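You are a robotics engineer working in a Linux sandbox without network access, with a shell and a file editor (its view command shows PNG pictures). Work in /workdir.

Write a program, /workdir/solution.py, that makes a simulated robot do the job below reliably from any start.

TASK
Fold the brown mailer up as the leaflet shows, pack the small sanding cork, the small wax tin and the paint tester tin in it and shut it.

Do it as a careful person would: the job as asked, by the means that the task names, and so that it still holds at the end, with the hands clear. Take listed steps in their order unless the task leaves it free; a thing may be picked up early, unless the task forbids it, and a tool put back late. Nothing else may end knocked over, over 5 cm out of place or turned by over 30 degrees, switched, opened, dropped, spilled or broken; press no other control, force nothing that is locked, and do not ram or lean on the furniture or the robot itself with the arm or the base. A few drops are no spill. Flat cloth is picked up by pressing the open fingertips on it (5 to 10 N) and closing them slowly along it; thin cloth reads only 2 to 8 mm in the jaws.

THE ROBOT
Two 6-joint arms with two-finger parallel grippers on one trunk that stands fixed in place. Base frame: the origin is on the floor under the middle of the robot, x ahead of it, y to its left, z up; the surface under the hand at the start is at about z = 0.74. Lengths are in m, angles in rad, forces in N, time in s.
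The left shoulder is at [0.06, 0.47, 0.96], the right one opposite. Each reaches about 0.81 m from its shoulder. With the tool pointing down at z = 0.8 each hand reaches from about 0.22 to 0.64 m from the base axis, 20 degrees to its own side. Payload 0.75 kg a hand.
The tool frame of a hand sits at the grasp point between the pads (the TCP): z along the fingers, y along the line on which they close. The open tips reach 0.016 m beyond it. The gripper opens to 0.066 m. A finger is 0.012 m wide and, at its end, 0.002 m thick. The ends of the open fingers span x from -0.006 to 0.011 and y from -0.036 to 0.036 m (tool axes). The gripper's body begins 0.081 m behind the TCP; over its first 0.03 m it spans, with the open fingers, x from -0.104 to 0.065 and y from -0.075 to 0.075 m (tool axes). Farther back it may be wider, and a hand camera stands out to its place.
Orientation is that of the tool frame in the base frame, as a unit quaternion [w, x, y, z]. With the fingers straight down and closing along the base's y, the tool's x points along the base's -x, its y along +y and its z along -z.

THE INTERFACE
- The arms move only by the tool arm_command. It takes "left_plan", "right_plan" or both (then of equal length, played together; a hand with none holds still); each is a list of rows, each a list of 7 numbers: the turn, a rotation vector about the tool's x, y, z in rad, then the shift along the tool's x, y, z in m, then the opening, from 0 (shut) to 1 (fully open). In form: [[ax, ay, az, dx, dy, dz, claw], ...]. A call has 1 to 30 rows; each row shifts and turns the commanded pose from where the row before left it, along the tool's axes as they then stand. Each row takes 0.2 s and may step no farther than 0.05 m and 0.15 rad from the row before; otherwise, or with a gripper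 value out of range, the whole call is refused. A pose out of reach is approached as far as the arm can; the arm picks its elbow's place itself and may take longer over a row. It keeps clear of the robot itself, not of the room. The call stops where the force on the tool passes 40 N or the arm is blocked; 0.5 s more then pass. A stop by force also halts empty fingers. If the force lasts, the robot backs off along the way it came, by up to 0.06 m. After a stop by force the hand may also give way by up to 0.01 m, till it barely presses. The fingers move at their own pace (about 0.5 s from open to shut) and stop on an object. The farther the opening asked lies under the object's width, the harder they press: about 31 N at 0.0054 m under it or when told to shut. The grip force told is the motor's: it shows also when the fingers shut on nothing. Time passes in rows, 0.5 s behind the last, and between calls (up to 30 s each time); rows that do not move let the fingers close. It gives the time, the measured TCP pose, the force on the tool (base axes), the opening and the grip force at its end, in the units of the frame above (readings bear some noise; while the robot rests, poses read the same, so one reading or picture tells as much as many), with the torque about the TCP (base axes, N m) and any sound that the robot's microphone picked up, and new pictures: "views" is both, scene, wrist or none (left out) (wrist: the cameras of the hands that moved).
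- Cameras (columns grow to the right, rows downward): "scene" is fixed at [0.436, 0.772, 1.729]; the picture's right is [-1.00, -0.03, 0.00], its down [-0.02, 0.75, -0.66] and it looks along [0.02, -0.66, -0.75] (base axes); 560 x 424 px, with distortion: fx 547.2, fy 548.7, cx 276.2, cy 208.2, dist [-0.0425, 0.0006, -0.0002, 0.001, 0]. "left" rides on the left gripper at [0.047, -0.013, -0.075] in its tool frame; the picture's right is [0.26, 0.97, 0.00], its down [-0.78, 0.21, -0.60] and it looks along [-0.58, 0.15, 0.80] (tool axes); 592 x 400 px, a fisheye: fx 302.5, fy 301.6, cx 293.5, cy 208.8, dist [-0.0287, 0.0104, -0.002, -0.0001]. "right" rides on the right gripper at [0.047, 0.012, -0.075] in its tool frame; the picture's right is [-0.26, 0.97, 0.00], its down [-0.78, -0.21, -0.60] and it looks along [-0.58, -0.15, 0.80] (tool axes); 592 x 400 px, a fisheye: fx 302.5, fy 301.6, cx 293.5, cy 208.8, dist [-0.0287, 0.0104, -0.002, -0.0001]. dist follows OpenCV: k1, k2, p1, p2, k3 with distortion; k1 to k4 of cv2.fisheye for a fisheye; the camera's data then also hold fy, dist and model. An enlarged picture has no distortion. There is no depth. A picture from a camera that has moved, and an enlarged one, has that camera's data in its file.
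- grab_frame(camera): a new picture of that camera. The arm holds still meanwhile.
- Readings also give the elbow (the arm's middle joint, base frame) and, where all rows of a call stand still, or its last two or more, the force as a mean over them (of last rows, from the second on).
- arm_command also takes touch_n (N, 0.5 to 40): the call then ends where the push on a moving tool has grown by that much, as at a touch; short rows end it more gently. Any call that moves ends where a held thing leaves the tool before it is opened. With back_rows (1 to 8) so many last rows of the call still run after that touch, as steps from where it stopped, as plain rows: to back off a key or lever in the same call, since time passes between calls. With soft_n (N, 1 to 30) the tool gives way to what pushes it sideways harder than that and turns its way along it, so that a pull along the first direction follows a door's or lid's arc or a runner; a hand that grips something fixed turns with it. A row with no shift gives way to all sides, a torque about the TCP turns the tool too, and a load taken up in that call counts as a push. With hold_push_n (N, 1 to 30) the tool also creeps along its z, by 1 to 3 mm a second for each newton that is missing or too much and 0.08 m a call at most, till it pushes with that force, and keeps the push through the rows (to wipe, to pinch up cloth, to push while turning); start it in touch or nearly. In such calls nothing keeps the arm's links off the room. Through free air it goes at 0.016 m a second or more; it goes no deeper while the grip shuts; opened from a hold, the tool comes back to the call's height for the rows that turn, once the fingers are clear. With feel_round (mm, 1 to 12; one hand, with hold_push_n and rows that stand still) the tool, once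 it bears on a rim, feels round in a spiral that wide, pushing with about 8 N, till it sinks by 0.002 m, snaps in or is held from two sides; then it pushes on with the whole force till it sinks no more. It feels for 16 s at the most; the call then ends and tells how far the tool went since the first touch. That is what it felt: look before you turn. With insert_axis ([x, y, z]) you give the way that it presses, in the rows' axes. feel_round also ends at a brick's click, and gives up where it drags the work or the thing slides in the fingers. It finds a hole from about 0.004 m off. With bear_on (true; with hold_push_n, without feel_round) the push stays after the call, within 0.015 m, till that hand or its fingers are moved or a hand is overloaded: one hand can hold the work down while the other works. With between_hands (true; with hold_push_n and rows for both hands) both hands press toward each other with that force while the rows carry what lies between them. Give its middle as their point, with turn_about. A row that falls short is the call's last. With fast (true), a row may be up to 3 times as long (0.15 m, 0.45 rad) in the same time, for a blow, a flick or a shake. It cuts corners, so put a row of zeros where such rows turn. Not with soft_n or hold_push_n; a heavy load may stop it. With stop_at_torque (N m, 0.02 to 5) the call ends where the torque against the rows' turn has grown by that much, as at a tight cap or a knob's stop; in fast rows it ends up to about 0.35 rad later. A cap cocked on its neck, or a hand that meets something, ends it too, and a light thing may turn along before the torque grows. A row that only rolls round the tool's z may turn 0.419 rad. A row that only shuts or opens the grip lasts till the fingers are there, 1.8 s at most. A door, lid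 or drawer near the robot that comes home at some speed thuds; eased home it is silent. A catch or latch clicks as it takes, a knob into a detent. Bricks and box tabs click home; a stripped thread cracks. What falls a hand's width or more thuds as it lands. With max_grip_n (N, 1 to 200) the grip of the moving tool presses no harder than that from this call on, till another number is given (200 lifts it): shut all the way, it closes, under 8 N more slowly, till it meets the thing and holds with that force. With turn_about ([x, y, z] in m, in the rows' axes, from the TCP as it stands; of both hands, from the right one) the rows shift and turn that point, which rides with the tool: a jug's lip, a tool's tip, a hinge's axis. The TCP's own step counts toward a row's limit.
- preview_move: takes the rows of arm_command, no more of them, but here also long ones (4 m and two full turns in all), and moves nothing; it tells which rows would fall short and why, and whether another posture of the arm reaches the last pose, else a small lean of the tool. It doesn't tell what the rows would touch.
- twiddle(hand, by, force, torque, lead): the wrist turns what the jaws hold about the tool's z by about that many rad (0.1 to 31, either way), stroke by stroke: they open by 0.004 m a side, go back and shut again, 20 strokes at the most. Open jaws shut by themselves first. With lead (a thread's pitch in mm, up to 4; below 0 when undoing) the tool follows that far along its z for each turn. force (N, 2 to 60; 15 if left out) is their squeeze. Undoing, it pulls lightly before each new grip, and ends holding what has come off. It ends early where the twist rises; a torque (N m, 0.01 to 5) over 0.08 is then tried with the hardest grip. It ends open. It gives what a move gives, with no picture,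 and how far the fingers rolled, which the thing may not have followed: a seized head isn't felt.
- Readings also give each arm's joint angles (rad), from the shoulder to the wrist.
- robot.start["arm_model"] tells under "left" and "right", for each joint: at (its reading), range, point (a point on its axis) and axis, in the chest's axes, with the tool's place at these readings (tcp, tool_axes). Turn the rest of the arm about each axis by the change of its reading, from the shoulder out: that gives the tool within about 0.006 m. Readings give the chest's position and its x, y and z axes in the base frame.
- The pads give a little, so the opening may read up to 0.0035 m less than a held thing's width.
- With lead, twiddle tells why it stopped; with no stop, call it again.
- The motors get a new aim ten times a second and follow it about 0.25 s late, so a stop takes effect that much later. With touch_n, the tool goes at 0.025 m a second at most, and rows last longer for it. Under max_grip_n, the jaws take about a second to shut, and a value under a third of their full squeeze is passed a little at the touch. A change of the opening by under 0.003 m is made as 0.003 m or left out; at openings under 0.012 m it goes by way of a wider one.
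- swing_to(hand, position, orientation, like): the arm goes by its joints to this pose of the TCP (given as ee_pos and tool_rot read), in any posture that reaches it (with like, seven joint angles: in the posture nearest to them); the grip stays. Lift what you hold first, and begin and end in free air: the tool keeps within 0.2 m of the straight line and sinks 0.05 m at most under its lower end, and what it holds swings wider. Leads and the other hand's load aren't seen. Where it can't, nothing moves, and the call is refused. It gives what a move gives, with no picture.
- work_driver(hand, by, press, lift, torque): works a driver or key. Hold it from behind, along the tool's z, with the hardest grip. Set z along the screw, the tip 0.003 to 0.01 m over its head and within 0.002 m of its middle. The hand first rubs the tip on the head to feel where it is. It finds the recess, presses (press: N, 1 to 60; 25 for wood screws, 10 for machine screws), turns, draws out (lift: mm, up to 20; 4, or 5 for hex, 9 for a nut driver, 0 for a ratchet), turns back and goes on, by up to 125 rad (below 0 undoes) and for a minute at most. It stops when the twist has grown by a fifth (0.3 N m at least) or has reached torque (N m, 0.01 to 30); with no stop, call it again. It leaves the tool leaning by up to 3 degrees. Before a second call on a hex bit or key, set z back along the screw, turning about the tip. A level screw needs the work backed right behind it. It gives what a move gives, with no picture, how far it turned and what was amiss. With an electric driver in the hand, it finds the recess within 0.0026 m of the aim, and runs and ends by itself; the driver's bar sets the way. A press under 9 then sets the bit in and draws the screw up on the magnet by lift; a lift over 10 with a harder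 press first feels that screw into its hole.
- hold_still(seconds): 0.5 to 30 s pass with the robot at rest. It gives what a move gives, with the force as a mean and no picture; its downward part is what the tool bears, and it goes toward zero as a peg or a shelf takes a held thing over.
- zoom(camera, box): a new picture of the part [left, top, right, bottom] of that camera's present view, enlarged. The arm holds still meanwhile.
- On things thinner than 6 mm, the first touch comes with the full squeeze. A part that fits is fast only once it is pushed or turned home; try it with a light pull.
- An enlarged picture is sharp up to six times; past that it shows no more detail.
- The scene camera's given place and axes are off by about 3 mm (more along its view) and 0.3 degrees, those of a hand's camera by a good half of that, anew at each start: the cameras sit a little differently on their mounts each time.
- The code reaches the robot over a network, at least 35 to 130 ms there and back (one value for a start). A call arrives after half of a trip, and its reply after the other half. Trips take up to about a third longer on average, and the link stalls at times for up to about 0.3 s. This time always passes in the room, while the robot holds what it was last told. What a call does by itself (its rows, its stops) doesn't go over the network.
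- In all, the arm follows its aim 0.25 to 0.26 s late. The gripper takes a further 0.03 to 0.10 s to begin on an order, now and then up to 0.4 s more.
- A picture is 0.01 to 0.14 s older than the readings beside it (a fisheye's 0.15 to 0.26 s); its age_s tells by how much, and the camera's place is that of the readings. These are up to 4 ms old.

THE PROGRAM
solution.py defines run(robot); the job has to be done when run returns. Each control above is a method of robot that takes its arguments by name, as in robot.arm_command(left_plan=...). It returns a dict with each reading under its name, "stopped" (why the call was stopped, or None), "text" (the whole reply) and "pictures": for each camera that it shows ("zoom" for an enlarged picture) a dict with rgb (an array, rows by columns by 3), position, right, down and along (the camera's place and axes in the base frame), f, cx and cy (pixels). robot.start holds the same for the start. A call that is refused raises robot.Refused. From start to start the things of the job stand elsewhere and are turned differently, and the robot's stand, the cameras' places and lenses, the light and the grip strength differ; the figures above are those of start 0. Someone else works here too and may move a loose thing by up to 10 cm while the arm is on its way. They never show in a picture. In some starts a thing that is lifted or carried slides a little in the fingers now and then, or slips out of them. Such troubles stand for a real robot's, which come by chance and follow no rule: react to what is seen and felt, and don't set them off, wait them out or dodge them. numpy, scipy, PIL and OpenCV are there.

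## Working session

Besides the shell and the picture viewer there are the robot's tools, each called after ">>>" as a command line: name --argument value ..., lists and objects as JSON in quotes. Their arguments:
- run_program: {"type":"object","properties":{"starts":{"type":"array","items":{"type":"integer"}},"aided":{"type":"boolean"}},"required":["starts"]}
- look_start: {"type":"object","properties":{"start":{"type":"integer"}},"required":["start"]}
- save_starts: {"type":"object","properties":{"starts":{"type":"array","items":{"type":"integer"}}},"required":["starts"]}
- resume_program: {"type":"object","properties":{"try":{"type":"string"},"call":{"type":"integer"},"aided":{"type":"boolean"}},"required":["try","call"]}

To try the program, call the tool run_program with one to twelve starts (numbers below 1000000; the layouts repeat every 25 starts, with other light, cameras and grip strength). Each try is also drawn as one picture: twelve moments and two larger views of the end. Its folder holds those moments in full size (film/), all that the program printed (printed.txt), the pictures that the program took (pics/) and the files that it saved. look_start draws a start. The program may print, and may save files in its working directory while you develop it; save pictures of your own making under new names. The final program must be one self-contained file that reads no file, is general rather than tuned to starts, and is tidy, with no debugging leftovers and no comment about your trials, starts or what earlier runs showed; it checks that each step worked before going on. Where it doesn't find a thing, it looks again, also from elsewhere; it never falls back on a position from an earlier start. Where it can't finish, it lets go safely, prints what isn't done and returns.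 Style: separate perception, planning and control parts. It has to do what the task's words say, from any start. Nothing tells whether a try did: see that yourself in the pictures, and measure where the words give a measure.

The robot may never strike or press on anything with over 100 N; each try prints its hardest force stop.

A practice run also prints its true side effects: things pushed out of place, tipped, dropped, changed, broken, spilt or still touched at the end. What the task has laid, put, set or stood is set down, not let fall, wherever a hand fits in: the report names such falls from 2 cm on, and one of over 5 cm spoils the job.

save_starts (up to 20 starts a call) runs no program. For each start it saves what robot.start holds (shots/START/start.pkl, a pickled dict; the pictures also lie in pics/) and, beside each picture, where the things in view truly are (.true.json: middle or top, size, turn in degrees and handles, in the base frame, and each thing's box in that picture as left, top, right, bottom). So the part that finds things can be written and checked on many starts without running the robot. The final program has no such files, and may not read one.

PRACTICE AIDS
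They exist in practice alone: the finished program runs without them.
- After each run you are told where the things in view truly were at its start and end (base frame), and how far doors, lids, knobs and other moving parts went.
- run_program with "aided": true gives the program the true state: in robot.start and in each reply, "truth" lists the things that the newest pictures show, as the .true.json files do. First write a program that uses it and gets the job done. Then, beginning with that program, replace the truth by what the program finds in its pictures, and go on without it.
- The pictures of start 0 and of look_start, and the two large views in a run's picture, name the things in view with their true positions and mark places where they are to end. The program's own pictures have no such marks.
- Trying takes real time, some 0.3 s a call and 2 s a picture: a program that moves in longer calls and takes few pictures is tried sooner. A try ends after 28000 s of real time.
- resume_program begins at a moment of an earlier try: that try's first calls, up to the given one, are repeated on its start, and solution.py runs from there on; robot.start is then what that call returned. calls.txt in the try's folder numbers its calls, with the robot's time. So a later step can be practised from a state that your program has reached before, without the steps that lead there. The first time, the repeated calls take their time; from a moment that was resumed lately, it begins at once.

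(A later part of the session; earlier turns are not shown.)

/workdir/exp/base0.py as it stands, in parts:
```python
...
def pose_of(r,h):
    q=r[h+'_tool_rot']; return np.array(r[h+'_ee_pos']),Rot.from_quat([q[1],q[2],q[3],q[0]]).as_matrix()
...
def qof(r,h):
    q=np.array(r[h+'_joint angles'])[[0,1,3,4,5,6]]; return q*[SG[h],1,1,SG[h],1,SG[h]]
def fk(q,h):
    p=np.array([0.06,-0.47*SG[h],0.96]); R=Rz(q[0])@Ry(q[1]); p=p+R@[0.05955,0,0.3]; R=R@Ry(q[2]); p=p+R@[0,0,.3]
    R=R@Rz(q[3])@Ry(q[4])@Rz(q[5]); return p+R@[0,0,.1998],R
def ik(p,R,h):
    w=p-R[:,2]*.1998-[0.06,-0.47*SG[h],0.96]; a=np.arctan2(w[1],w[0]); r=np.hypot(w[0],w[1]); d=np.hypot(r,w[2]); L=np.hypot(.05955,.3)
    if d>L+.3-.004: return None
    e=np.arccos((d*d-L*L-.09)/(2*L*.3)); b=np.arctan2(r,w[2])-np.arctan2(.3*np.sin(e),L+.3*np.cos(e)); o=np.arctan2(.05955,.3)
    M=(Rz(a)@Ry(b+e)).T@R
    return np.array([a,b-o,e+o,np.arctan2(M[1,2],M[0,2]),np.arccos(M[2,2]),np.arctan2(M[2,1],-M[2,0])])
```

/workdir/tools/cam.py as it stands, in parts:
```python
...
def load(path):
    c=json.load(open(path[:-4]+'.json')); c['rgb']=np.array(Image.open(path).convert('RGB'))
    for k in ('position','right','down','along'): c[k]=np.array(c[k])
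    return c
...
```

>>> run_program --starts '[19]' --aided true

```text
start 19: the program ran to its end; ended at 75 s after 76 calls; force stops 0; side effects: none; picture: runs/008_start19/film.png
truly, at the start (base frame, m): brown mailer middle [0.297, -0.059, 0.741], turned -90.0 degrees; small sanding cork middle [0.324, 0.331, 0.749], turned 111.0 degrees; brown mailer inside top [0.301, -0.059, 0.743], turned -90.0 degrees; small wax tin middle [0.401, 0.208, 0.75], turned 74.0 degrees; paint tester tin middle [0.493, 0.274, 0.753], turned -133.0 degrees; brown mailer back wall middle [0.38, -0.059, 0.741], turned to -0.0 degrees (shut 90.0, open 0.0); brown mailer left back ear middle [0.378, 0.05, 0.741], turned to 0.0 degrees (shut 90.0, open 0.0); brown mailer left outer wall middle [0.296, 0.058, 0.741], turned to -0.0 degrees (shut 90.0, open 0.0); brown mailer left wall top middle [0.296, 0.091, 0.741], turned to 0.0 degrees (shut 90.0, open 0.0); brown mailer lid middle [0.461, -0.059, 0.741], turned to -0.0 degrees (shut 90.0, open 0.0); brown mailer left lid wing middle [0.461, 0.04, 0.741], turned to 0.0 degrees (shut 90.0, open 0.0); brown mailer front wall middle [0.214, -0.059, 0.741], turned to -0.0 degrees (shut 90.0, open 0.0); brown mailer left inner wall middle [0.296, 0.123, 0.741], turned to 0.0 degrees (shut 90.0, open 0.0); brown mailer left front ear middle [0.215, 0.049, 0.741], turned to -0.0 degrees (shut 90.0, open 0.0); brown mailer right back ear middle [0.378, -0.167, 0.741], turned to 0.0 degrees (shut 90.0, open 0.0); brown mailer right outer wall middle [0.297, -0.177, 0.741], turned to -0.0 degrees (shut 90.0, open 0.0)
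truly, at the end (base frame, m): brown mailer middle [0.297, -0.059, 0.741], turned -90.0 degrees; small sanding cork middle [0.324, 0.331, 0.749], turned 111.0 degrees; brown mailer inside top [0.301, -0.059, 0.743], turned -90.0 degrees; small wax tin middle [0.401, 0.208, 0.75], turned 74.0 degrees; paint tester tin middle [0.493, 0.274, 0.753], turned -133.0 degrees; brown mailer left inner wall middle [0.296, 0.123, 0.741], turned to 0.0 degrees (shut 90.0, open 0.0); brown mailer left wall top middle [0.296, 0.091, 0.741], turned to 0.0 degrees (shut 90.0, open 0.0); brown mailer right back ear middle [0.378, -0.167, 0.741], turned to 0.0 degrees (shut 90.0, open 0.0); brown mailer right outer wall middle [0.297, -0.177, 0.741], turned to -0.0 degrees (shut 90.0, open 0.0); brown mailer right wall top middle [0.297, -0.209, 0.741], turned to 0.0 degrees (shut 90.0, open 0.0); brown mailer left outer wall middle [0.296, 0.058, 0.741], turned to -0.0 degrees (shut 90.0, open 0.0); brown mailer right inner wall middle [0.297, -0.241, 0.741], turned to 0.0 degrees (shut 90.0, open 0.0); brown mailer left back ear middle [0.378, 0.05, 0.741], turned to 0.0 degrees (shut 90.0, open 0.0); brown mailer back wall middle [0.38, -0.059, 0.741], turned to -0.0 degrees (shut 90.0, open 0.0); brown mailer left front ear middle [0.215, 0.049, 0.741], turned to -0.0 degrees (shut 90.0, open 0.0); brown mailer right lid wing middle [0.462, -0.157, 0.741], turned to 0.0 degrees (shut 90.0, open 0.0)
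truly, parts that move: brown mailer back wall turns from 90 (shut) to 0 (open) degrees: -0 at the start, -0 to -0 on the way, -0 at the end; brown mailer left back ear turns from 90 (shut) to 0 (open) degrees: 0 at the start, 0 to 0 on the way, 0 at the end; brown mailer left outer wall turns from 90 (shut) to 0 (open) degrees: -0 at the start, -0 to -0 on the way, -0 at the end; brown mailer left wall top turns from 90 (shut) to 0 (open) degrees: 0 at the start, 0 to 0 on the way, 0 at the end; brown mailer lid turns from 90 (shut) to 0 (open) degrees: -0 at the start, -0 to -0 on the way, -0 at the end; brown mailer left lid wing turns from 90 (shut) to 0 (open) degrees: 0 at the start, 0 to 0 on the way, 0 at the end; brown mailer front wall turns from 90 (shut) to 0 (open) degrees: -0 at the start, -0 to -0 on the way, -0 at the end; brown mailer left inner wall turns from 90 (shut) to 0 (open) degrees: 0 at the start, 0 to 0 on the way, 0 at the end
```

```bash
cd /workdir; cat > tools/plot.py <<'E'
import numpy as np,cv2
COL=[(255,0,0),(0,140,0),(0,0,255),(200,120,0),(160,0,160),(0,150,150),(0,0,0)]
def plot(ys,title='',w=400,h=260,x=None):
    o=np.full((h,w,3),255,np.uint8); lo=min(np.min(y) for y in ys); hi=max(np.max(y) for y in ys)+1e-9
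    Y=lambda v:int(h-10-(v-lo)/(hi-lo)*(h-25))
    st=10**np.floor(np.log10(hi-lo)); st=st/2 if (hi-lo)/st<3 else st
    for t in np.arange(np.ceil(lo/st),hi/st)*st: cv2.line(o,(0,Y(t)),(w,Y(t)),(220,220,220)); cv2.putText(o,f'{t:g}',(0,Y(t)),0,.35,(0,0,0))
    for y,c in zip(ys,COL):
        xx=np.arange(len(y)) if x is None else np.asarray(x); p=np.array([[30+(a-xx.min())/(np.ptp(xx)+1e-9)*(w-35),Y(v)] for a,v in zip(xx,y)],np.int32)
        cv2.polylines(o,[p],False,c,1,cv2.LINE_AA)
        for k in p: cv2.circle(o,tuple(map(int,k)),1,c,-1)
    cv2.putText(o,title,(40,12),0,.45,(0,0,0)); return o
E
python3 -c "
import sys;sys.path.insert(0,'tools')
from plot import *
import pickle
L=pickle.load(open('runs/008_start19/log.pkl','rb'))
ims=[plot([(L[:,0,0,j]-L[0,0,0,j])*1000,(L[:,0,1,j]-L[0,0,0,j])*1000,(L[:,1,1,j]-L[0,1,0,j])*1000],f'j{j}',500,330) for j in range(6)]
cv2.imwrite('view/a.png',np.vstack([np.hstack(ims[:3]),np.hstack(ims[3:])]))
"
```

```text
(no output)
```

View /workdir/view/a.png

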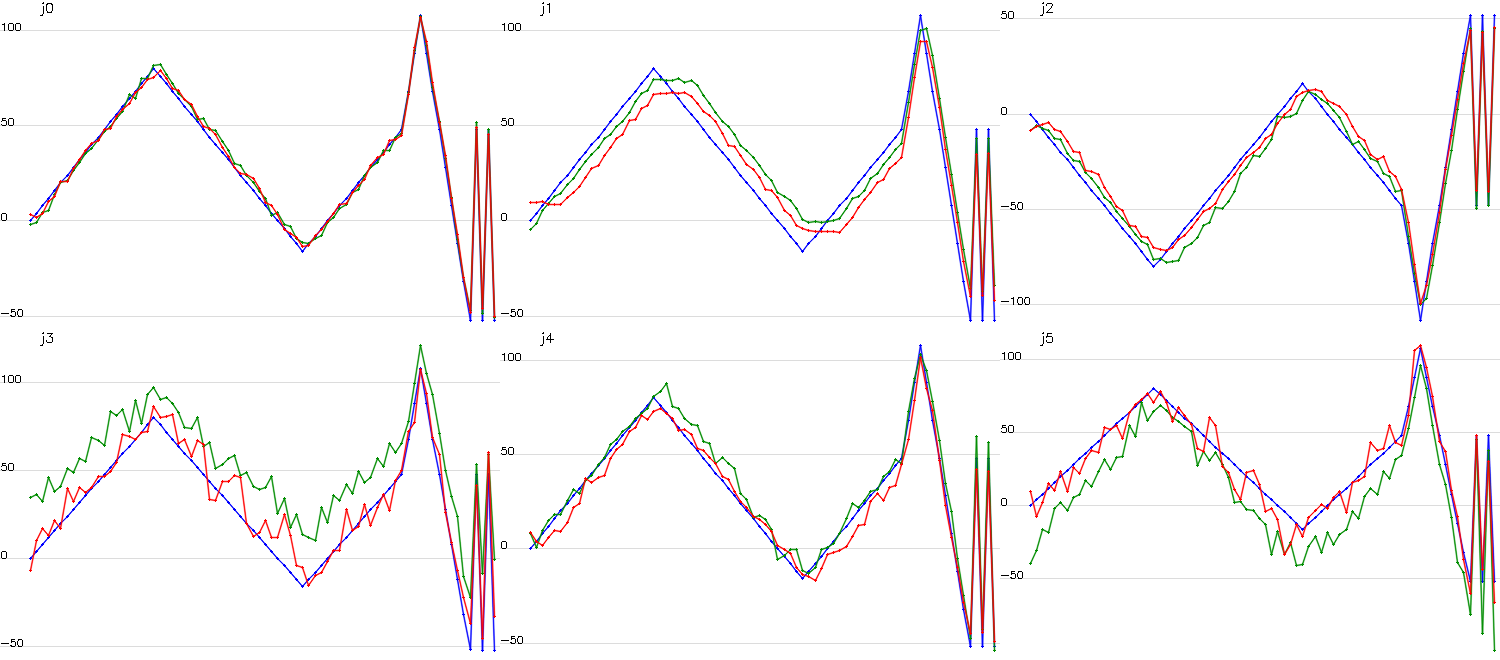

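```bash
cd /workdir; mkdir -p src; cat > src/a_geom.py <<'E'
import cv2
import numpy as np
from scipy.ndimage import map_coordinates
from scipy.optimize import least_squares
from scipy.spatial.transform import Rotation

# ======================================================================================
# Geometry and kinematics. Lengths are in mm, joint angles in rad, other angles in degrees.
# ======================================================================================

LEFT, RIGHT = 1, -1
SIDES = (LEFT, RIGHT)
NAME = {LEFT: "left", RIGHT: "right"}
TABLE_Z = 740.0
EX, EY, EZ = np.eye(3)

UPPER_ARM = np.array([59.55, 0.0, 300.0])
FOREARM, HAND_LENGTH = 300.0, 199.8
JOINT_LOW = np.array([-3.05, -1.81, 0.04, -3.05, -1.83, -3.05])
JOINT_HIGH = np.array([3.05, 1.22, 3.10, 3.05, 2.19, 3.05])
TIP = np.array([3.0, 0.0, 16.0])  # middle of the shut fingertips in the tool frame
FULL_OPENING = 66.0


def unit(v):
    v = np.asarray(v, float)
    return v / (np.linalg.norm(v, axis=-1, keepdims=True) + 1e-12)


def sind(a):
    return np.sin(np.radians(a))


def cosd(a):
    return np.cos(np.radians(a))


def wrap(a):
    return (a + 180.0) % 360.0 - 180.0


def heading(v):
    return np.degrees(np.arctan2(v[1], v[0]))


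def turn(axis, degrees):
    return cv2.Rodrigues(np.radians(degrees) * unit(axis))[0]


def rotvec(R):
    return Rotation.from_matrix(R).as_rotvec()


def pose(R=None, p=(0, 0, 0)):
    T = np.eye(4)
    if R is not None:
        T[:3, :3] = R
    T[:3, 3] = p
    return T


def inverse(T):
    return pose(T[:3, :3].T, -T[:3, :3].T @ T[:3, 3])


def apply(T, points):
    return np.asarray(points, float) @ T[:3, :3].T + T[:3, 3]


def turn_about(point, axis, degrees):
    R = turn(axis, degrees)
    return pose(R, point - R @ point)


def shifted(T, by):
    return pose(p=by) @ T


def on_table(x, y, yaw):
    return pose(turn(EZ, yaw), (x, y, TABLE_Z))


def blend(A, B, s):
    """The pose a share s of the way from A to B; the fingertips go straight."""
    R = A[:3, :3] @ cv2.Rodrigues(s * rotvec(A[:3, :3].T @ B[:3, :3]))[0]
    return pose(R, (1 - s) * apply(A, TIP) + s * apply(B, TIP) - R @ TIP)


def _rz(a):
    c, s = np.cos(a), np.sin(a)
    return np.array([[c, -s, 0], [s, c, 0], [0, 0, 1.0]])


def _ry(a):
    c, s = np.cos(a), np.sin(a)
    return np.array([[c, 0, s], [0, 1.0, 0], [-s, 0, c]])


def shoulder(side):
    return np.array([60.0, 470.0 * side, 960.0])


def forward(side, q):
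    """Tool pose of an arm. Both arms use the right arm's joint signs here."""
    upper = _rz(q[0]) @ _ry(q[1])
    fore = upper @ _ry(q[2])
    R = fore @ _rz(q[3]) @ _ry(q[4]) @ _rz(q[5])
    return pose(R, shoulder(side) + upper @ UPPER_ARM + FOREARM * fore[:, 2] + HAND_LENGTH * R[:, 2])


def solve_arm(side, T, near=None, margin=0.0):
    """Joint angles for a tool pose, nearest to `near` (else the least twisted); None if out of reach."""
    w = T[:3, 3] - HAND_LENGTH * T[:3, 2] - shoulder(side)
    upper, kink = np.linalg.norm(UPPER_ARM), np.arctan2(UPPER_ARM[0], UPPER_ARM[2])
    reach = np.linalg.norm(w)
    if not 120 < reach < upper + FOREARM - 1 - 100 * margin:
        return None
    bend = np.arccos((reach**2 - upper**2 - FOREARM**2) / (2 * upper * FOREARM))
    lean = np.arctan2(np.hypot(w[0], w[1]), w[2]) - np.arctan2(FOREARM * np.sin(bend), upper + FOREARM * np.cos(bend))
    waist = np.arctan2(w[1], w[0])
    M = (_rz(waist) @ _ry(lean + bend)).T @ T[:3, :3]
    best, best_cost = None, np.inf
    for s in (1, -1):
        q = np.array([waist, lean - kink, bend + kink, np.arctan2(s * M[1, 2], s * M[0, 2]),
                      s * np.arccos(np.clip(M[2, 2], -1, 1)), np.arctan2(s * M[2, 1], -s * M[2, 0])])
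        cost = abs(q[3]) if near is None else np.abs(q - near).sum()
        if cost < best_cost and np.all(q > JOINT_LOW + margin) and np.all(q < JOINT_HIGH - margin):
            best, best_cost = q, cost
    return best


class Trouble(Exception):
    """A step could not be done."""


E
cat > tools/kp.py <<'E'
import sys,pickle; sys.path.insert(0,'exp')
from base0 import *
for s in (19,12):
  log=pickle.load(open(f'runs/006_start{s}/log.pkl','rb'))
  for h in ('left','right'):
    E=[];T=[];QE=[]
    for r in log:
        if r['hand']!=h: continue
        q=qof(r,h); p,R=fk(q,h); J=np.array([np.r_[(fk(q+d,h)[0]-p),Rot.from_matrix(fk(q+d,h)[1]@R.T).as_rotvec()]/1e-5 for d in np.eye(6)*1e-5])
        T.append(J@np.r_[r[h+'_ft_force'],r[h+'_torque']]); E.append(q-ik(*r['cmd'],h)); QE.append(Rot.from_matrix(R.T@pose_of(r,h)[1]).as_rotvec())
    E=np.array(E);T=np.array(T)
    print(s,h,[(round(np.polyfit(E[:,j],T[:,j],1)[0]),round(float(np.corrcoef(E[:,j],T[:,j])[0,1]),2)) for j in range(6)],'quat noise',np.std(QE,0)*1000)
    r=[r for r in log if r['hand']==h]
    X=[]
    for k in r:
        c=k['pictures'][h]; p,R=fk(qof(k,h),h); X.append(np.r_[R.T@(c['position']-k[h+'_ee_pos'])*1000,R.T@c['right'],R.T@c['along']])
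    print(np.mean(X,0),np.std(X,0),c['f'],c['cx'],c['cy'])
E
python3 tools/kp.py
```

```text
19 left [(102, 0.3), (-22, -0.3), (121, 0.36), (-3, -0.12), (38, 0.1), (1, 0.15)] quat noise [1.0414 0.9413 1.2492]
[ 47.5165 -12.3511 -76.2868   0.2555   0.9668   0.0008  -0.5781   0.1521   0.8017] [0.4118 0.393  0.1938 0.0008 0.0002 0.0016 0.0015 0.0015 0.0012] 302.5 293.5 208.8
19 right [(39, 0.16), (-14, -0.39), (260, 0.81), (2, 0.04), (-93, -0.3), (3, 0.62)] quat noise [1.253  1.0203 0.824 ]
[ 47.5852  12.6697 -75.7544  -0.2584   0.966    0.      -0.5761  -0.1542   0.8027] [0.3443 0.6395 0.1814 0.0007 0.0002 0.0016 0.0008 0.0013 0.0007] 302.5 293.5 208.8
12 left [(26, 0.07), (-30, -0.38), (55, 0.25), (11, 0.32), (0, 0.0), (2, 0.22)] quat noise [0.9783 0.8338 0.7586]
[ 47.0343 -12.2324 -76.2034   0.2571   0.9664  -0.      -0.5771   0.1535   0.8021] [0.477  0.5428 0.1892 0.0007 0.0002 0.0012 0.0009 0.0012 0.0008] 302.5 293.5 208.8
12 right [(58, 0.15), (-17, -0.4), (198, 0.49), (2, 0.06), (26, 0.08), (3, 0.34)] quat noise [1.4376 0.8543 0.8195]
[ 47.1488  12.902  -75.6552  -0.2564   0.9666  -0.0002  -0.5778  -0.1531   0.8017] [0.6581 0.3    0.2368 0.0006 0.0002 0.0012 0.0007 0.0011 0.0006] 302.5 293.5 208.8
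```

```bash
cd /workdir; cat > src/b_model.py <<'E'
# ======================================================================================
# The mailer. Its frame lies on the table under the middle of the floor panel:
# x (u) runs toward the lid, y (v) to the left, z up. Panels are given as they lie flat.
# ======================================================================================

CARD = 2.7
HALF_DEPTH, HALF_WIDTH, WALL = 54.0, 88.3, 58.0
EAR_V, WALL_TOP_V, INNER_V, INNER_END_V = 85.0, 146.4, 153.2, 207.7
LID_U, TUCK_U, TUCK_END_U, WING_V = 112.0, 216.0, 266.7, 77.0
EAR_END_V, WING_END_V = 133.7, 125.3


class Panel:
    """A stiff panel on a crease. `creased` lists the polygon's sides that are creases, not cuts."""

    def __init__(self, parent, hinge, outward, polygon, creased):
        self.parent = parent
        self.hinge = np.array([*hinge, CARD / 2])
        self.outward = np.array([*outward, 0.0])
        self.axis = np.cross(self.outward, EZ)
        self.polygon = np.array(polygon, float)
        self.creased = [i % len(polygon) for i in creased]


def _both_halves(half):
    return half + [(u, -v) for u, v in half[::-1]]


def _build_panels():
    panels = {
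        "floor": Panel(None, (0, 0), (1, 0), _both_halves([(-54, 88.3), (54, 88.3)]), [0, 1, 2, 3]),
        "front": Panel("floor", (-HALF_DEPTH, 0), (-1, 0),
                       _both_halves([(-54, 85), (-112, 85), (-112, 10.5), (-104.5, 7.4), (-101.5, 0.1)]), [0, -2, -1]),
        "back": Panel("floor", (HALF_DEPTH, 0), (1, 0), _both_halves([(54, 85), (112, 85)]), [0, 1, 2, 3]),
        "lid": Panel("back", (LID_U, 0), (1, 0), _both_halves([(112, 77), (216, 77)]), [0, 1, 2, 3]),
        "tuck": Panel("lid", (TUCK_U, 0), (1, 0), _both_halves(
            [(216, 72.3), (246.7, 72.3), (254.4, 70.8), (260.8, 66.4), (265.2, 60), (266.7, 52.3)]), [-1]),
    }
    ear = [(57, 85), (57, 129.7), (61, 133.7), (93.7, 133.7), (108.2, 109.3), (109.2, 85)]
    wing = [(114, 77), (116, 87.3), (122.3, 97.3), (130.7, 107), (143, 116.7), (158, 125.3), (191.7, 125.3), (208.5, 77)]
    for s in SIDES:
        for name, parent, polygon, creased in (
            ("front ear", "front", [(-u, v) for u, v in ear], [-1]),
            ("back ear", "back", ear, [-1]),
            ("outer", "floor", [(-55, 88.3), (-55, 146.4), (55, 146.4), (55, 88.3)], [1, 3]),
            ("top", ("outer", s), [(-51, 146.4), (-51, 153.2), (51, 153.2), (51, 146.4)], [1, 3]),
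            ("inner", ("top", s), [(-50.7, 153.2), (-48, 207.7), (48, 207.7), (50.7, 153.2)], [3]),
            ("wing", "lid", wing, [-1]),
        ):
            panels[name, s] = Panel(parent, (0, s * polygon[0][1]), (0, s), [(u, s * v) for u, v in polygon], creased)
    return panels


PANELS = _build_panels()


class Mailer:
    """Where the mailer lies and how far each crease is folded."""

    def __init__(self, frame, folds=None):
        self.frame = frame
        self.folds = {name: 0.0 for name in PANELS} | (folds or {})

    def folded(self, folds):
        return Mailer(self.frame, self.folds | folds)

    def placement(self, name):
        """Takes a point of a panel from the flat blank to the mailer's frame."""
        panel = PANELS[name]
        if panel.parent is None:
            return np.eye(4)
        return self.placement(panel.parent) @ turn_about(panel.hinge, panel.axis, self.folds[name])


E
cat > src/d_control.py <<'E'
# ======================================================================================
# Control
# ======================================================================================


class Arm:
    """One arm: its readings, its calibration and the lead that its sticky joints need."""

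    PLAY = np.array([0.002, 0.012, 0.008, 0.003, 0.005, 0.003])

    def __init__(self, side, reply):
        self.side = side
        self.offsets = np.zeros(6)
        self.lead_up, self.lead_down = self.PLAY.copy(), -self.PLAY
        self.read(reply)
        self.opening = self.width
        self.resume()

    def read(self, reply):
        name, s = NAME[self.side], -self.side
        q = np.array(reply[name + "_joint angles"])[[0, 1, 3, 4, 5, 6]] * [s, 1, 1, s, 1, s]
        p = forward(self.side, q)[:3, 3]
        jacobian = np.array([forward(self.side, q + d)[:3, 3] - p for d in 1e-5 * np.eye(6)]).T / 1e-5
        self.q = q + np.linalg.pinv(jacobian) @ (1000 * np.array(reply[name + "_ee_pos"]) - p)
        self.width = 1000 * reply[name + "_width"]
        self.force = np.array(reply[name + "_ft_force"])

    def resume(self):
        """Takes the present place as the last command."""
        self.aim = self.q.copy()
        self.sense = np.zeros(6)
        self.command = forward(self.side, self.q)

    @property
    def pose(self):
        return forward(self.side, self.q + self.offsets)

    @property
    def goal(self):
        return forward(self.side, self.aim + self.offsets)

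    @property
    def miss(self):
        """From where the fingertips were sent to where they are."""
        return apply(self.pose, TIP) - apply(self.goal, TIP)

    @property
    def lead(self):
        return (self.lead_up + self.lead_down + self.sense * (self.lead_up - self.lead_down)) / 2

    def joints_along(self, poses):
        path = [self.aim + self.offsets]
        for T in poses:
            q = solve_arm(self.side, T, path[-1])
            if q is None:
                raise Trouble(f"the {NAME[self.side]} hand cannot reach {np.round(T[:3, 3])}")
            path.append(q)
        return np.array(path[1:]) - self.offsets

    def next_command(self, aim):
        self.sense = np.clip(self.sense + (aim - self.aim) / 0.001, -1, 1)
        self.aim = aim
        return forward(self.side, aim + self.lead)

    def row_to(self, command):
        step = inverse(self.command) @ command
        self.command = command
        claw = np.clip(self.opening / FULL_OPENING, 0, 1)
        return [float(x) for x in (*rotvec(step[:3, :3]), *step[:3, 3] / 1000, claw)]

    def learn_lead(self):
        """After a move in free air: what is missing at each joint is added to its lead."""
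        missing = np.clip(self.aim - self.q, -0.02, 0.02)
        self.lead_up += missing * np.where(self.sense > -0.5, 1, 0.3)
        self.lead_down += missing * np.where(self.sense < 0.5, 1, 0.3)
        play = np.clip(self.lead_up - self.lead_down, self.PLAY, 3.5 * self.PLAY)
        self.lead_down = np.where(self.sense > 0, self.lead_up - play, self.lead_down)
        self.lead_up = self.lead_down + play


class Rig:
    """Moves the hands along true poses."""

    def __init__(self, robot):
        self.robot = robot
        self.arms = {side: Arm(side, robot.start) for side in SIDES}
        self.sounds = []

    def follow(self, paths, speed=25.0, touching=False):
        """Takes each hand in `paths` through its poses, all in step; `speed` is in mm a row."""
        dense = {side: [self.arms[side].goal] for side in paths}
        for k in range(len(next(iter(paths.values())))):
            legs = {side: (dense[side][-1], paths[side][k]) for side in paths}
            rows = max(self._rows_needed(A, B, speed) for A, B in legs.values())
            for side, (A, B) in legs.items():
                dense[side] += [blend(A, B, (i + 1) / rows) for i in range(rows)]
        return self.play({side: self.arms[side].joints_along(dense[side][1:]) for side in paths}, touching)

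    def move(self, side, *poses, speed=25.0, touching=False):
        return self.follow({side: poses}, speed, touching)

    def settle(self, *sides, within=1.0):
        """Brings hands that hang free onto their goals."""
        for _ in range(4):
            late = [side for side in sides if np.linalg.norm(self.arms[side].miss) > within]
            if not late:
                return
            for side in late:
                arm = self.arms[side]
                missing = arm.aim - arm.q
                arm.sense = np.where(np.abs(missing) > 0.0012, np.sign(missing), arm.sense)
            self.play({side: [self.arms[side].aim] for side in late})

    def grip(self, side, opening, **options):
        self.arms[side].opening = opening
        self.play({side: [self.arms[side].aim] * 2}, touching=True, **options)
        return self.arms[side].width

    def play(self, joint_paths, touching=False, **options):
        """Sends joint paths as rows. Returns why the robot stopped, or None."""
        arms = [self.arms[side] for side in joint_paths]
        plans = {arm.side: [] for arm in arms}
        for aims in zip(*joint_paths.values()):
            legs = [(arm.command, arm.next_command(aim)) for arm, aim in zip(arms, aims)]
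            rows = max(self._rows_needed(A, B, 45.0, 0.148) for A, B in legs)
            for arm, (A, B) in zip(arms, legs):
                plans[arm.side] += [arm.row_to(blend(A, B, (i + 1) / rows)) for i in range(rows)]
        for first in range(0, len(plans[arms[0].side]), 30):
            reply = self.robot.arm_command(
                **{NAME[side] + "_plan": plan[first:first + 30] for side, plan in plans.items()}, **options)
            self.read(reply)
            if reply["stopped"]:
                for arm in arms:
                    arm.resume()
                return reply["stopped"]
        if not touching:
            for arm in arms:
                arm.learn_lead()
        return None

    def read(self, reply):
        for arm in self.arms.values():
            arm.read(reply)

    @staticmethod
    def _rows_needed(A, B, speed, turn_speed=0.12):
        way = np.linalg.norm(apply(B, TIP) - apply(A, TIP))
        return max(1, int(np.ceil(max(way / speed, np.linalg.norm(rotvec(A[:3, :3].T @ B[:3, :3])) / turn_speed))))


E
cat > src/c_percept.py <<'E'
# ======================================================================================
# Perception
# ======================================================================================


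class View:
    """A picture with its camera. `frame` has the columns right, down, along and position."""

    def __init__(self, picture, frame=None):
        self.rgb = np.asarray(picture["rgb"])
        self.focal = np.array([picture["f"], picture.get("fy", picture["f"])])
        self.centre = np.array([picture["cx"], picture["cy"]])
        self.model, self.dist = picture.get("model"), picture.get("dist")
        self.frame = frame if frame is not None else self.reported_frame(picture)

    @staticmethod
    def reported_frame(picture):
        R = Rotation.from_matrix(np.stack([picture[k] for k in ("right", "down", "along")], 1)).as_matrix()
        return pose(R, 1000 * np.asarray(picture["position"]))

    def project(self, points, frame=None):
        x, y, z = np.moveaxis(apply(inverse(self.frame if frame is None else frame), points), -1, 0)
        if self.model == "fisheye":
            r = np.hypot(x, y) + 1e-9
            angle = np.minimum(np.arctan2(r, z), 1.6)
            scale = angle * np.polyval([*self.dist[::-1], 1], angle**2) / r
            x, y = x * scale, y * scale
        else:
            x, y = x / np.maximum(z, 1), y / np.maximum(z, 1)
            if self.dist is not None:
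                k1, k2, p1, p2, k3 = self.dist
                r2 = np.minimum(x * x + y * y, 2)
                gain = 1 + k1 * r2 + k2 * r2**2 + k3 * r2**3
                x, y = (x * gain + 2 * p1 * x * y + p2 * (r2 + 2 * x * x),
                        y * gain + p1 * (r2 + 2 * y * y) + 2 * p2 * x * y)
        return np.stack([x, y], -1) * self.focal + self.centre


def sample(image, pixels):
    return map_coordinates(image, [pixels[..., 1], pixels[..., 0]], order=1, cval=0.0)


E
cat > exp/dev.py <<'E'
# ---- development helpers (never in the final program)
import pickle,os
np.set_printoptions(precision=1,suppress=True,linewidth=200)
class Spy:
    def __init__(s,robot,n0=0): s.r=robot; s.start=robot.start; s.Refused=robot.Refused; s.n=n0; s.last=robot.start; s.th={}; s._t(robot.start)
    def _t(s,r):
        for t in r.get('truth',[]): s.th[t['name'].replace('brown mailer ','')]=dict(t,n=s.n)
    def __getattr__(s,k):
        def f(**kw):
            s.n+=1; r=getattr(s.r,k)(**kw); s.last=r; s._t(r)
            ex={a:b for a,b in r.items() if a not in('text','t','truth','pictures') and not a.startswith(('left_','right_','chest','left joints','right joints')) and b}
            if ex: LOG('  call',s.n,ex)
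            return r
        return f
    def ang(s,*names):
        return ' '.join(f"{n}={s.th[n]['now']:.0f}{'' if s.th[n]['n']==s.n else '?'}" for n in (names or [k for k,v in s.th.items() if abs(v.get('now',0))>1]) if n in s.th)
    def box(s):
        t=s.th['brown mailer']; return f"box {t['centre']} {t['yaw']} {t['tilt']}"
def LOG(*a):
    with open('log.txt','a') as f: print(*a,file=f)
_half=[(-101.5,0),(-104.5,7.4),(-112,10.5),(-112,85),(-109.2,85),(-108.2,109.3),(-93.7,133.7),(-61,133.7),(-57,129.7),(-55,129.7),(-55,146.2),(-51,146.2),(-48,207.7),(-39,207.7),(-37,210.7),(-20,210.7),(-18,207.7),(18,207.7),(20,210.7),(37,210.7),(39,207.7),(48,207.7),(51,146.2),(55,146.2),(55,129.7),(57,129.7),(61,133.7),(93.7,133.7),(108.2,109.3),(109.2,85),(112,85),(112,77),(114,77),(116,87.3),(122.3,97.3),(130.7,107),(143,116.7),(158,125.3),(191.7,125.3),(208.5,77),(216,77),(216,72.3),(246.7,72.3),(254.4,70.8),(260.8,66.4),(265.2,60),(266.7,52.3)]
def _outline():
    poly=np.array(_half+[(u,-v) for u,v in _half[:0:-1]]); P=[];N=[]
    for a,b in zip(poly,np.roll(poly,-1,0)):
        L=np.linalg.norm(b-a); n=int(L/4)
        if L>=9:
            for s in (np.arange(n)+.5)/n: P.append([*(a+(b-a)*s),CARD]); N.append(np.array([-(b-a)[1],(b-a)[0],0])/L)
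    return np.array(P),np.array(N)
def nudge(x): return pose(cv2.Rodrigues(np.asarray(x[3:6],float))[0],x[:3])
def match_flat(view,M):
    P,N=_outline(); T=np.cross(N,EZ)
    im=cv2.GaussianBlur(view.rgb.astype(np.float32),(0,0),0.7); s=im.sum(2); dm=im[...,0]-im[...,2]; ch=dm/(s+60)
    ok=cv2.erode((cv2.GaussianBlur(s,(0,0),2)>230).astype(np.uint8),np.ones((7,7))).astype(np.float32)
    C0=inverse(M)@view.frame; x=np.zeros(6)
    for it,rng in enumerate([40,40,40,30,20,12,8,5,4,4]):
        C=C0@nudge(x); p=view.project(P,C); t=unit(view.project(P+T*.1,C)-p); n=np.c_[-t[:,1],t[:,0]]
        n*=np.sign(((view.project(P+N*.1,C)-p)*n).sum(1))[:,None]
        ds=np.arange(-rng,rng+.1,.25 if rng<10 else 1); q=p[:,None]+n[:,None]*ds[None,:,None]
        I=ch if rng>10 else dm/500
        g=(sample(I,q-n[:,None]*1.2)-sample(I,q+n[:,None]*1.2))*sample(ok,q)
        j=g.argmax(1); good=(g.max(1)>0.03)&(j>0)&(j<len(ds)-1); tg=p+n*ds[j][:,None]
        f=lambda x: np.r_[((view.project(P[good],C0@nudge(x))-tg[good])*n[good]).sum(1),x[:3]/(.3 if it<3 else 3 if it<6 else 100)]
        r=least_squares(f,x,loss='cauchy',f_scale=max(0.5,rng/8),x_scale=[1]*3+[.005]*3); x=r.x
    return P[good],tg[good],n[good],np.median(abs(r.fun))
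def tool(point,along,closing,at=TIP):
    z=unit(along); y=unit(np.asarray(closing,float)-z*(z@np.asarray(closing,float))); R=np.stack([np.cross(y,z),y,z],1)
    return pose(R,np.asarray(point,float)-R@at)
def lean(az,tilt): return np.array([cosd(az)*sind(tilt),sind(az)*sind(tilt),-cosd(tilt)])
def flat(az): return np.array([cosd(az),sind(az),0])
def mount0(side):
    r=unit([.257*side,.966,0]); a=unit([-.577,.153*side,.802]); r=unit(r-a*(a@r)); return pose(np.stack([r,np.cross(a,r),a],1),[47.3,-12.5*side,-75.8])
def dev_calibrate(rig,M):
    obs=[]; c=apply(M,[50,0,0])
    for side in (RIGHT,LEFT):
        rig.move(-side,tool([300,-side*330,980],-EZ,flat(90+side*30)))
        az=heading(c-shoulder(side))
        for roll,laz,tilt,hgt in ((-85,-20,15,140),(-40,50,30,90),(0,0,5,150),(20,-55,32,90),(85,20,15,140)):
            T=tool([0,0,0],lean(az+laz,tilt),flat(az+90+roll)); d=T[:3,2]+.6*(T@mount0(side))[:3,2]
            T=shifted(T,c+d/d[2]*hgt); rig.move(side,T,T,T,speed=35)
            v=View(rig.robot.grab_frame(camera=NAME[side])['pictures'][NAME[side]],rig.arms[side].pose@mount0(side))
            P,tg,n,e=match_flat(v,M); LOG('cal',side,len(P),round(e,2))
            if e<.35: obs.append((side,rig.arms[side].q.copy(),v,P,tg,n))
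    sig=np.tile([.03]*6+[1.7]*3+[.003]*3,2)
    def res(x):
        o=[x/sig*1.5]
        for side,q,v,P,tg,n in obs:
            y=x[:12] if side==LEFT else x[12:]
            o.append(((v.project(apply(M,P),forward(side,q+y[:6])@mount0(side)@nudge(y[6:]))-tg)*n).sum(1))
        return np.concatenate(o)
    x=least_squares(res,np.zeros(24),x_scale=sig,loss='soft_l1',f_scale=3).x
    r=least_squares(res,x,x_scale=sig,loss='soft_l1'); LOG('calib',r.x/sig,np.median(abs(r.fun)))
    for side,y in zip(SIDES,r.x.reshape(2,12)): rig.arms[side].offsets=y[:6]; rig.arms[side].mount=mount0(side)@nudge(y[6:])
def save(rig,name,**extra):
    pickle.dump(dict(n=rig.robot.n,arms={s:a.__dict__ for s,a in rig.arms.items()},**extra),open(f'ck_{name}.pkl','wb')); LOG('CHECKPOINT',name,rig.robot.n)
def restore(robot,blob):
    import base64
    d=pickle.loads(base64.b64decode(blob)); rig=Rig.__new__(Rig); rig.robot=Spy(robot,d['n']); rig.arms={}; rig.sounds=[]
    for s in SIDES: a=Arm.__new__(Arm); a.__dict__=d['arms'][s]; rig.arms[s]=a
    return rig,d
E
cat > mk.sh <<'E'
#!/bin/bash
# mk.sh exp/x.py [checkpoint.pkl]
cd /workdir; cat src/*.py exp/dev.py > solution.py
[ -n "$2" ] && echo "CK='$(base64 -w0 $2)'" >> solution.py
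cat $1 >> solution.py; python3 -c "import ast;ast.parse(open('solution.py').read())"; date
E
chmod +x mk.sh
cat > exp/e1.py <<'E'
def run(robot):
    R=Spy(robot); rig=Rig(R); t=R.th['brown mailer']; M=on_table(t['centre'][0]*1000,t['centre'][1]*1000,t['yaw']+90.2)
    dev_calibrate(rig,M)
    tip=lambda s: apply(inverse(M)@rig.arms[s].pose,TIP)
    def go(s,p,al,cl,**k):
        rig.move(s,M@tool(p,al,cl),**k); LOG(R.n,NAME[s],np.array(p,float),'->',tip(s),'F',rig.arms[s].force,R.ang(),R.box())
    for a in rig.arms.values(): a.opening=0
    L=(lean(-70,20),flat(20))
    go(LEFT,[0,30,30],*L); rig.settle(LEFT); LOG(R.n,tip(LEFT))
    for z in (10,6,4,2,0,-3,-6,-10): go(LEFT,[0,30,z],*L,touching=z<6,speed=5)
    save(rig,'held',M=M)
    O=(lean(90,20),flat(90))
    go(RIGHT,[0,-220,40],*O); rig.settle(RIGHT); LOG(R.n,tip(RIGHT))
    for z in (10,4,2,0,-2): go(RIGHT,[0,-220,z],*O,touching=z<4,speed=5)
    for v in range(-214,-180,4): go(RIGHT,[0,v,-2],*O,touching=True,speed=3)
    R.zoom(camera='scene',box=[60,310,200,424])
    for z in (2,6,10,15,20): go(RIGHT,[0,v,z],*O,touching=True,speed=3)
    R.zoom(camera='scene',box=[60,310,200,424])
E
./mk.sh exp/e1.py
```

```text
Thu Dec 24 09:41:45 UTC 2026
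```

>>> run_program --starts '[19]' --aided true

```text
start 19: the program ran to its end; ended at 79 s after 60 calls; force stops 10, the hardest at 47 N; side effects: wm box is still touched; picture: runs/009_start19/film.png
truly, at the start (base frame, m): brown mailer middle [0.297, -0.059, 0.741], turned -90.0 degrees; small sanding cork middle [0.324, 0.331, 0.749], turned 111.0 degrees; brown mailer inside top [0.301, -0.059, 0.743], turned -90.0 degrees; small wax tin middle [0.401, 0.208, 0.75], turned 74.0 degrees; paint tester tin middle [0.493, 0.274, 0.753], turned -133.0 degrees; brown mailer back wall middle [0.38, -0.059, 0.741], turned to -0.0 degrees (shut 90.0, open 0.0); brown mailer left back ear middle [0.378, 0.05, 0.741], turned to 0.0 degrees (shut 90.0, open 0.0); brown mailer left outer wall middle [0.296, 0.058, 0.741], turned to -0.0 degrees (shut 90.0, open 0.0); brown mailer left wall top middle [0.296, 0.091, 0.741], turned to 0.0 degrees (shut 90.0, open 0.0); brown mailer lid middle [0.461, -0.059, 0.741], turned to -0.0 degrees (shut 90.0, open 0.0); brown mailer left lid wing middle [0.461, 0.04, 0.741], turned to 0.0 degrees (shut 90.0, open 0.0); brown mailer front wall middle [0.214, -0.059, 0.741], turned to -0.0 degrees (shut 90.0, open 0.0); brown mailer left inner wall middle [0.296, 0.123, 0.741], turned to 0.0 degrees (shut 90.0, open 0.0); brown mailer left front ear middle [0.215, 0.049, 0.741], turned to -0.0 degrees (shut 90.0, open 0.0); brown mailer right back ear middle [0.378, -0.167, 0.741], turned to 0.0 degrees (shut 90.0, open 0.0); brown mailer right outer wall middle [0.297, -0.177, 0.741], turned to -0.0 degrees (shut 90.0, open 0.0)
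truly, at the end (base frame, m): brown mailer middle [0.304, -0.034, 0.741], turned -93.0 degrees; small sanding cork middle [0.324, 0.331, 0.749], turned 111.0 degrees; brown mailer inside top [0.308, -0.035, 0.743], turned -93.0 degrees; small wax tin middle [0.401, 0.208, 0.75], turned 74.0 degrees; paint tester tin middle [0.493, 0.274, 0.753], turned -133.0 degrees; brown mailer right inner wall middle [0.295, -0.216, 0.742], turned to 0.3 degrees (shut 90.0, open 0.0); brown mailer right wall top middle [0.296, -0.184, 0.742], turned to 0.3 degrees (shut 90.0, open 0.0); brown mailer front wall middle [0.221, -0.03, 0.742], turned to 0.1 degrees (shut 90.0, open 0.0); brown mailer back wall middle [0.387, -0.038, 0.741], turned to -0.0 degrees (shut 90.0, open 0.0); brown mailer right outer wall middle [0.298, -0.152, 0.741], turned to 0.0 degrees (shut 90.0, open 0.0); brown mailer left outer wall middle [0.309, 0.083, 0.742], turned to 0.0 degrees (shut 90.0, open 0.0); brown mailer right back ear middle [0.38, -0.147, 0.742], turned to 0.2 degrees (shut 90.0, open 0.0); brown mailer right front ear middle [0.217, -0.139, 0.742], turned to 0.0 degrees (shut 90.0, open 0.0); brown mailer left front ear middle [0.227, 0.078, 0.742], turned to 0.0 degrees (shut 90.0, open 0.0); brown mailer left back ear middle [0.39, 0.07, 0.742], turned to 0.0 degrees (shut 90.0, open 0.0); brown mailer left wall top middle [0.311, 0.115, 0.742], turned to 0.0 degrees (shut 90.0, open 0.0)
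truly, parts that move: brown mailer back wall turns from 90 (shut) to 0 (open) degrees: -0 at the start, -0 to -0 on the way, -0 at the end; brown mailer left back ear turns from 90 (shut) to 0 (open) degrees: 0 at the start, 0 to 0 on the way, 0 at the end; brown mailer left outer wall turns from 90 (shut) to 0 (open) degrees: -0 at the start, -0 to -0 on the way, 0 at the end; brown mailer left wall top turns from 90 (shut) to 0 (open) degrees: 0 at the start, 0 to 0 on the way, 0 at the end; brown mailer lid turns from 90 (shut) to 0 (open) degrees: -0 at the start, -0 to -0 on the way, 0 at the end; brown mailer left lid wing turns from 90 (shut) to 0 (open) degrees: 0 at the start, 0 to 0 on the way, 0 at the end; brown mailer front wall turns from 90 (shut) to 0 (open) degrees: -0 at the start, -0 to 0.1 on the way, 0.1 at the end; brown mailer left inner wall turns from 90 (shut) to 0 (open) degrees: 0 at the start, 0 to 0 on the way, -0 at the end
```

```bash
cd /workdir; cat $(ls -d runs/* | tail -1)/log.txt
```

```text
cal -1 164 0.25
cal -1 168 0.23
cal -1 167 0.25
cal -1 170 0.24
cal -1 169 0.24
cal 1 168 0.23
cal 1 164 0.25
cal 1 155 0.24
cal 1 157 0.23
cal 1 170 0.27
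calib [-0.5  0.5 -0.5  1.8  0.3 -2.2 -1.2  0.3  1.1  0.6  1.2  0.5  0.4 -0.4  0.3  0.1 -1.   0.7  0.8 -0.6 -1.5 -1.3  1.2  0.6] 0.3210028870089898
23 left [ 0. 30. 30.] -> [ 2.2 30.5 31.7] F [-0.3 -1.3  2.6]  box [0.297, -0.059, 0.741] -90.0 0
26 [ 0.1 30.  29. ]
27 left [ 0. 30. 10.] -> [-1.  30.2 10. ] F [-2.1  3.4  2.2]  box [0.297, -0.059, 0.741] -90.0 0
28 left [ 0. 30.  6.] -> [-0.9 28.3  6.4] F [-0.6  2.5  3.4]  box [0.297, -0.059, 0.741] -90.0 0
29 left [ 0. 30.  4.] -> [-0.6 29.3  4.2] F [-4.1  8.6  4.6]  box [0.297, -0.059, 0.741] -90.0 0
30 left [ 0. 30.  2.] -> [-0.3 28.5  4.1] F [-5.1  8.7  6. ]  box [0.297, -0.06, 0.741] -90.0 0
31 left [ 0. 30.  0.] -> [-0.1 28.1  3.9] F [-6.1  8.7  8.3]  box [0.297, -0.06, 0.741] -90.0 0
32 left [ 0. 30. -3.] -> [ 1.1 25.9  4.2] F [-5.   8.9 10.2]  box [0.298, -0.062, 0.741] -90.0 0
33 left [ 0. 30. -6.] -> [ 1.9 24.3  3.9] F [-5.6 10.1 14.1]  box [0.299, -0.064, 0.741] -90.0 0
34 left [  0.  30. -10.] -> [ 2.5 22.9  3.9] F [-5.8 11.4 18. ]  box [0.3, -0.065, 0.741] -90.0 0
CHECKPOINT held 34
35 right [   0. -220.   40.] -> [  -0.5 -216.4   40.2] F [0.8 0.7 3.3]  box [0.3, -0.066, 0.741] -90.0 0
39 [   1.  -219.9   40.5]
40 right [   0. -220.   10.] -> [  -1.6 -220.2    9.6] F [-0.2 -1.4  3.8]  box [0.3, -0.066, 0.741] -90.0 0
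41 right [   0. -220.    4.] -> [  -0.4 -220.4    3.2] F [-2.5 -2.8  4.4]  box [0.3, -0.066, 0.741] -90.0 0
42 right [   0. -220.    2.] -> [   0.5 -219.5    2. ] F [-4.  -2.3  5.7]  box [0.3, -0.066, 0.741] -90.0 0
43 right [   0. -220.    0.] -> [   1.  -218.7    2.2] F [-7.4 -6.1 14.6]  box [0.3, -0.066, 0.741] -90.0 0
44 right [   0. -220.   -2.] -> [   1.  -218.8    2.1] F [-10.2  -9.5  24.8]  box [0.3, -0.066, 0.741] -90.0 0
  call 45 {'stopped': 'stopped in row 2 (right hand): the force on the tool passed its limit at 43 N (the readings are from after the stop); the commanded pose is now the measured one', 'stops so far': '1, the hardest at 43 N', 'stopped in row 2 (right hand)': 'the force on the tool passed its limit at 43 N (the readings are from after the stop); the commanded pose is now the measured one'}
45 right [   0. -214.   -2.] -> [   2.7 -217.1    4.1] F [-0.9 -0.9  2.2]  box [0.301, -0.062, 0.741] -90.0 0
  call 46 {'stopped': 'stopped in row 4 (right hand): the force on the tool passed its limit at 47 N (the readings are from after the stop); the commanded pose is now the measured one', 'stops so far': '2, the hardest at 47 N', 'stopped in row 4 (right hand)': 'the force on the tool passed its limit at 47 N (the readings are from after the stop); the commanded pose is now the measured one'}
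46 right [   0. -210.   -2.] -> [   2.6 -218.3    2.4] F [-1.5 -1.3  4.7]  box [0.301, -0.062, 0.741] -90.0 0
  call 47 {'stopped': 'stopped in row 5 (right hand): the force on the tool passed its limit at 46 N (the readings are from after the stop); the commanded pose is now the measured one', 'stops so far': '3, the hardest at 47 N', 'stopped in row 5 (right hand)': 'the force on the tool passed its limit at 46 N (the readings are from after the stop); the commanded pose is now the measured one'}
47 right [   0. -206.   -2.] -> [   2.6 -218.4    2.4] F [-0.7 -0.8  5.3]  box [0.301, -0.062, 0.741] -90.0 0
  call 48 {'stopped': 'stopped in row 5 (right hand): the force on the tool passed its limit at 44 N (the readings are from after the stop); the commanded pose is now the measured one', 'stops so far': '4, the hardest at 47 N', 'stopped in row 5 (right hand)': 'the force on the tool passed its limit at 44 N (the readings are from after the stop); the commanded pose is now the measured one'}
48 right [   0. -202.   -2.] -> [   2.6 -218.7    2.3] F [-1.6 -0.5  4.2]  box [0.301, -0.062, 0.741] -90.0 0
  call 49 {'stopped': 'stopped in row 6 (right hand): the force on the tool passed its limit at 46 N (the readings are from after the stop); the commanded pose is now the measured one', 'stops so far': '5, the hardest at 47 N', 'stopped in row 6 (right hand)': 'the force on the tool passed its limit at 46 N (the readings are from after the stop); the commanded pose is now the measured one'}
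49 right [   0. -198.   -2.] -> [   3.1 -216.9    2.7] F [-0.7  1.9  4.4]  box [0.301, -0.062, 0.741] -90.0 0
  call 50 {'stopped': 'stopped in row 5 (right hand): the force on the tool passed its limit at 41 N (the readings are from after the stop); the commanded pose is now the measured one', 'stops so far': '6, the hardest at 47 N', 'stopped in row 5 (right hand)': 'the force on the tool passed its limit at 41 N (the readings are from after the stop); the commanded pose is now the measured one'}
50 right [   0. -194.   -2.] -> [   5.7 -217.3    3.6] F [0.7 0.9 1.2]  box [0.301, -0.061, 0.742] -90.0 0
  call 51 {'stopped': 'stopped in row 6 (right hand): the force on the tool passed its limit at 44 N (the readings are from after the stop); the commanded pose is now the measured one', 'stops so far': '7, the hardest at 47 N', 'stopped in row 6 (right hand)': 'the force on the tool passed its limit at 44 N (the readings are from after the stop); the commanded pose is now the measured one'}
51 right [   0. -190.   -2.] -> [   5.2 -218.1    2.4] F [-0.8 -1.   3.9]  box [0.301, -0.061, 0.741] -90.0 0
  call 52 {'stopped': 'stopped in row 6 (right hand): the force on the tool passed its limit at 47 N (the readings are from after the stop); the commanded pose is now the measured one', 'stops so far': '8, the hardest at 47 N', 'stopped in row 6 (right hand)': 'the force on the tool passed its limit at 47 N (the readings are from after the stop); the commanded pose is now the measured one'}
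52 right [   0. -186.   -2.] -> [   5.3 -218.     2.4] F [-0.9 -2.   3.8]  box [0.301, -0.061, 0.741] -90.0 0
  call 53 {'stopped': 'stopped in row 6 (right hand): the force on the tool passed its limit at 43 N (the readings are from after the stop); the commanded pose is now the measured one', 'stops so far': '9, the hardest at 47 N', 'stopped in row 6 (right hand)': 'the force on the tool passed its limit at 43 N (the readings are from after the stop); the commanded pose is now the measured one'}
53 right [   0. -182.   -2.] -> [   5.9 -216.8    2.4] F [-0.6 -0.2  2.7]  box [0.301, -0.061, 0.741] -90.0 0
  call 55 {'stopped': 'stopped in row 8 (right hand): the force on the tool passed its limit at 42 N (the readings are from after the stop); the commanded pose is now the measured one', 'stops so far': '10, the hardest at 47 N', 'stopped in row 8 (right hand)': 'the force on the tool passed its limit at 42 N (the readings are from after the stop); the commanded pose is now the measured one'}
55 right [   0. -182.    2.] -> [   6.1 -215.1    3.1] F [-1.4 -0.1  3.1]  box [0.301, -0.061, 0.741] -90.0 0
  call 56 {'stops so far': '10, the hardest at 47 N'}
56 right [   0. -182.    6.] -> [   0.8 -186.7    3.9] F [-4.  -5.2  2.4]  box [0.304, -0.036, 0.741] -93.0 0
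  call 57 {'stops so far': '10, the hardest at 47 N'}
57 right [   0. -182.   10.] -> [  -0.1 -184.8    7.1] F [ 1.4  2.1 -6.9]  box [0.304, -0.034, 0.741] -93.0 0
  call 58 {'stops so far': '10, the hardest at 47 N'}
58 right [   0. -182.   15.] -> [   0.6 -183.6   12.2] F [ 4.1  1.7 -7.1]  box [0.304, -0.034, 0.741] -93.0 0
  call 59 {'stops so far': '10, the hardest at 47 N'}
59 right [   0. -182.   20.] -> [   0.4 -184.2   17.5] F [ 2.6  2.8 -6.7]  box [0.304, -0.034, 0.741] -93.0 0
```

```bash
cd /workdir; sed -i "s/not in('text','t','truth','pictures') and not a.startswith((/not in('text','t','truth','pictures','stops so far') and not a.startswith(('stopped ',/" exp/dev.py
cat > exp/e2.py <<'E'
def run(robot):
    rig,d=restore(robot,CK); R=rig.robot; M=d['M']; data=[]
    a=rig.arms[RIGHT]
    def rec(tag):
        data.append((tag,solve_arm(RIGHT,a.command,a.q),a.q.copy(),np.r_[R.last['right_ft_force'],R.last['right_torque']]))
    O=(lean(50,10),flat(140))
    rig.move(RIGHT,M@tool([130,-190,30],*O)); rig.settle(RIGHT)
    for z in (10,5,4,3,2,1,0,-1,-2,-3,-4): rig.move(RIGHT,M@tool([130,-190,z],*O),speed=5,touching=z<5); rec('z')
    q0=solve_arm(RIGHT,a.command,a.q)
    for j,amp in enumerate((.005,.004,.005,.02,.012,.03)):
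        for k in (1,2,1,0,-1,-2,-1,0):
            rig.read(R.arm_command(right_plan=[a.row_to(forward(RIGHT,q0+np.eye(6)[j]*amp*k))])); rec(j)
    pickle.dump(data,open('data.pkl','wb'))
E
./mk.sh exp/e2.py runs/009_start19/ck_held.pkl
```

```text
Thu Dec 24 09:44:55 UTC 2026
```

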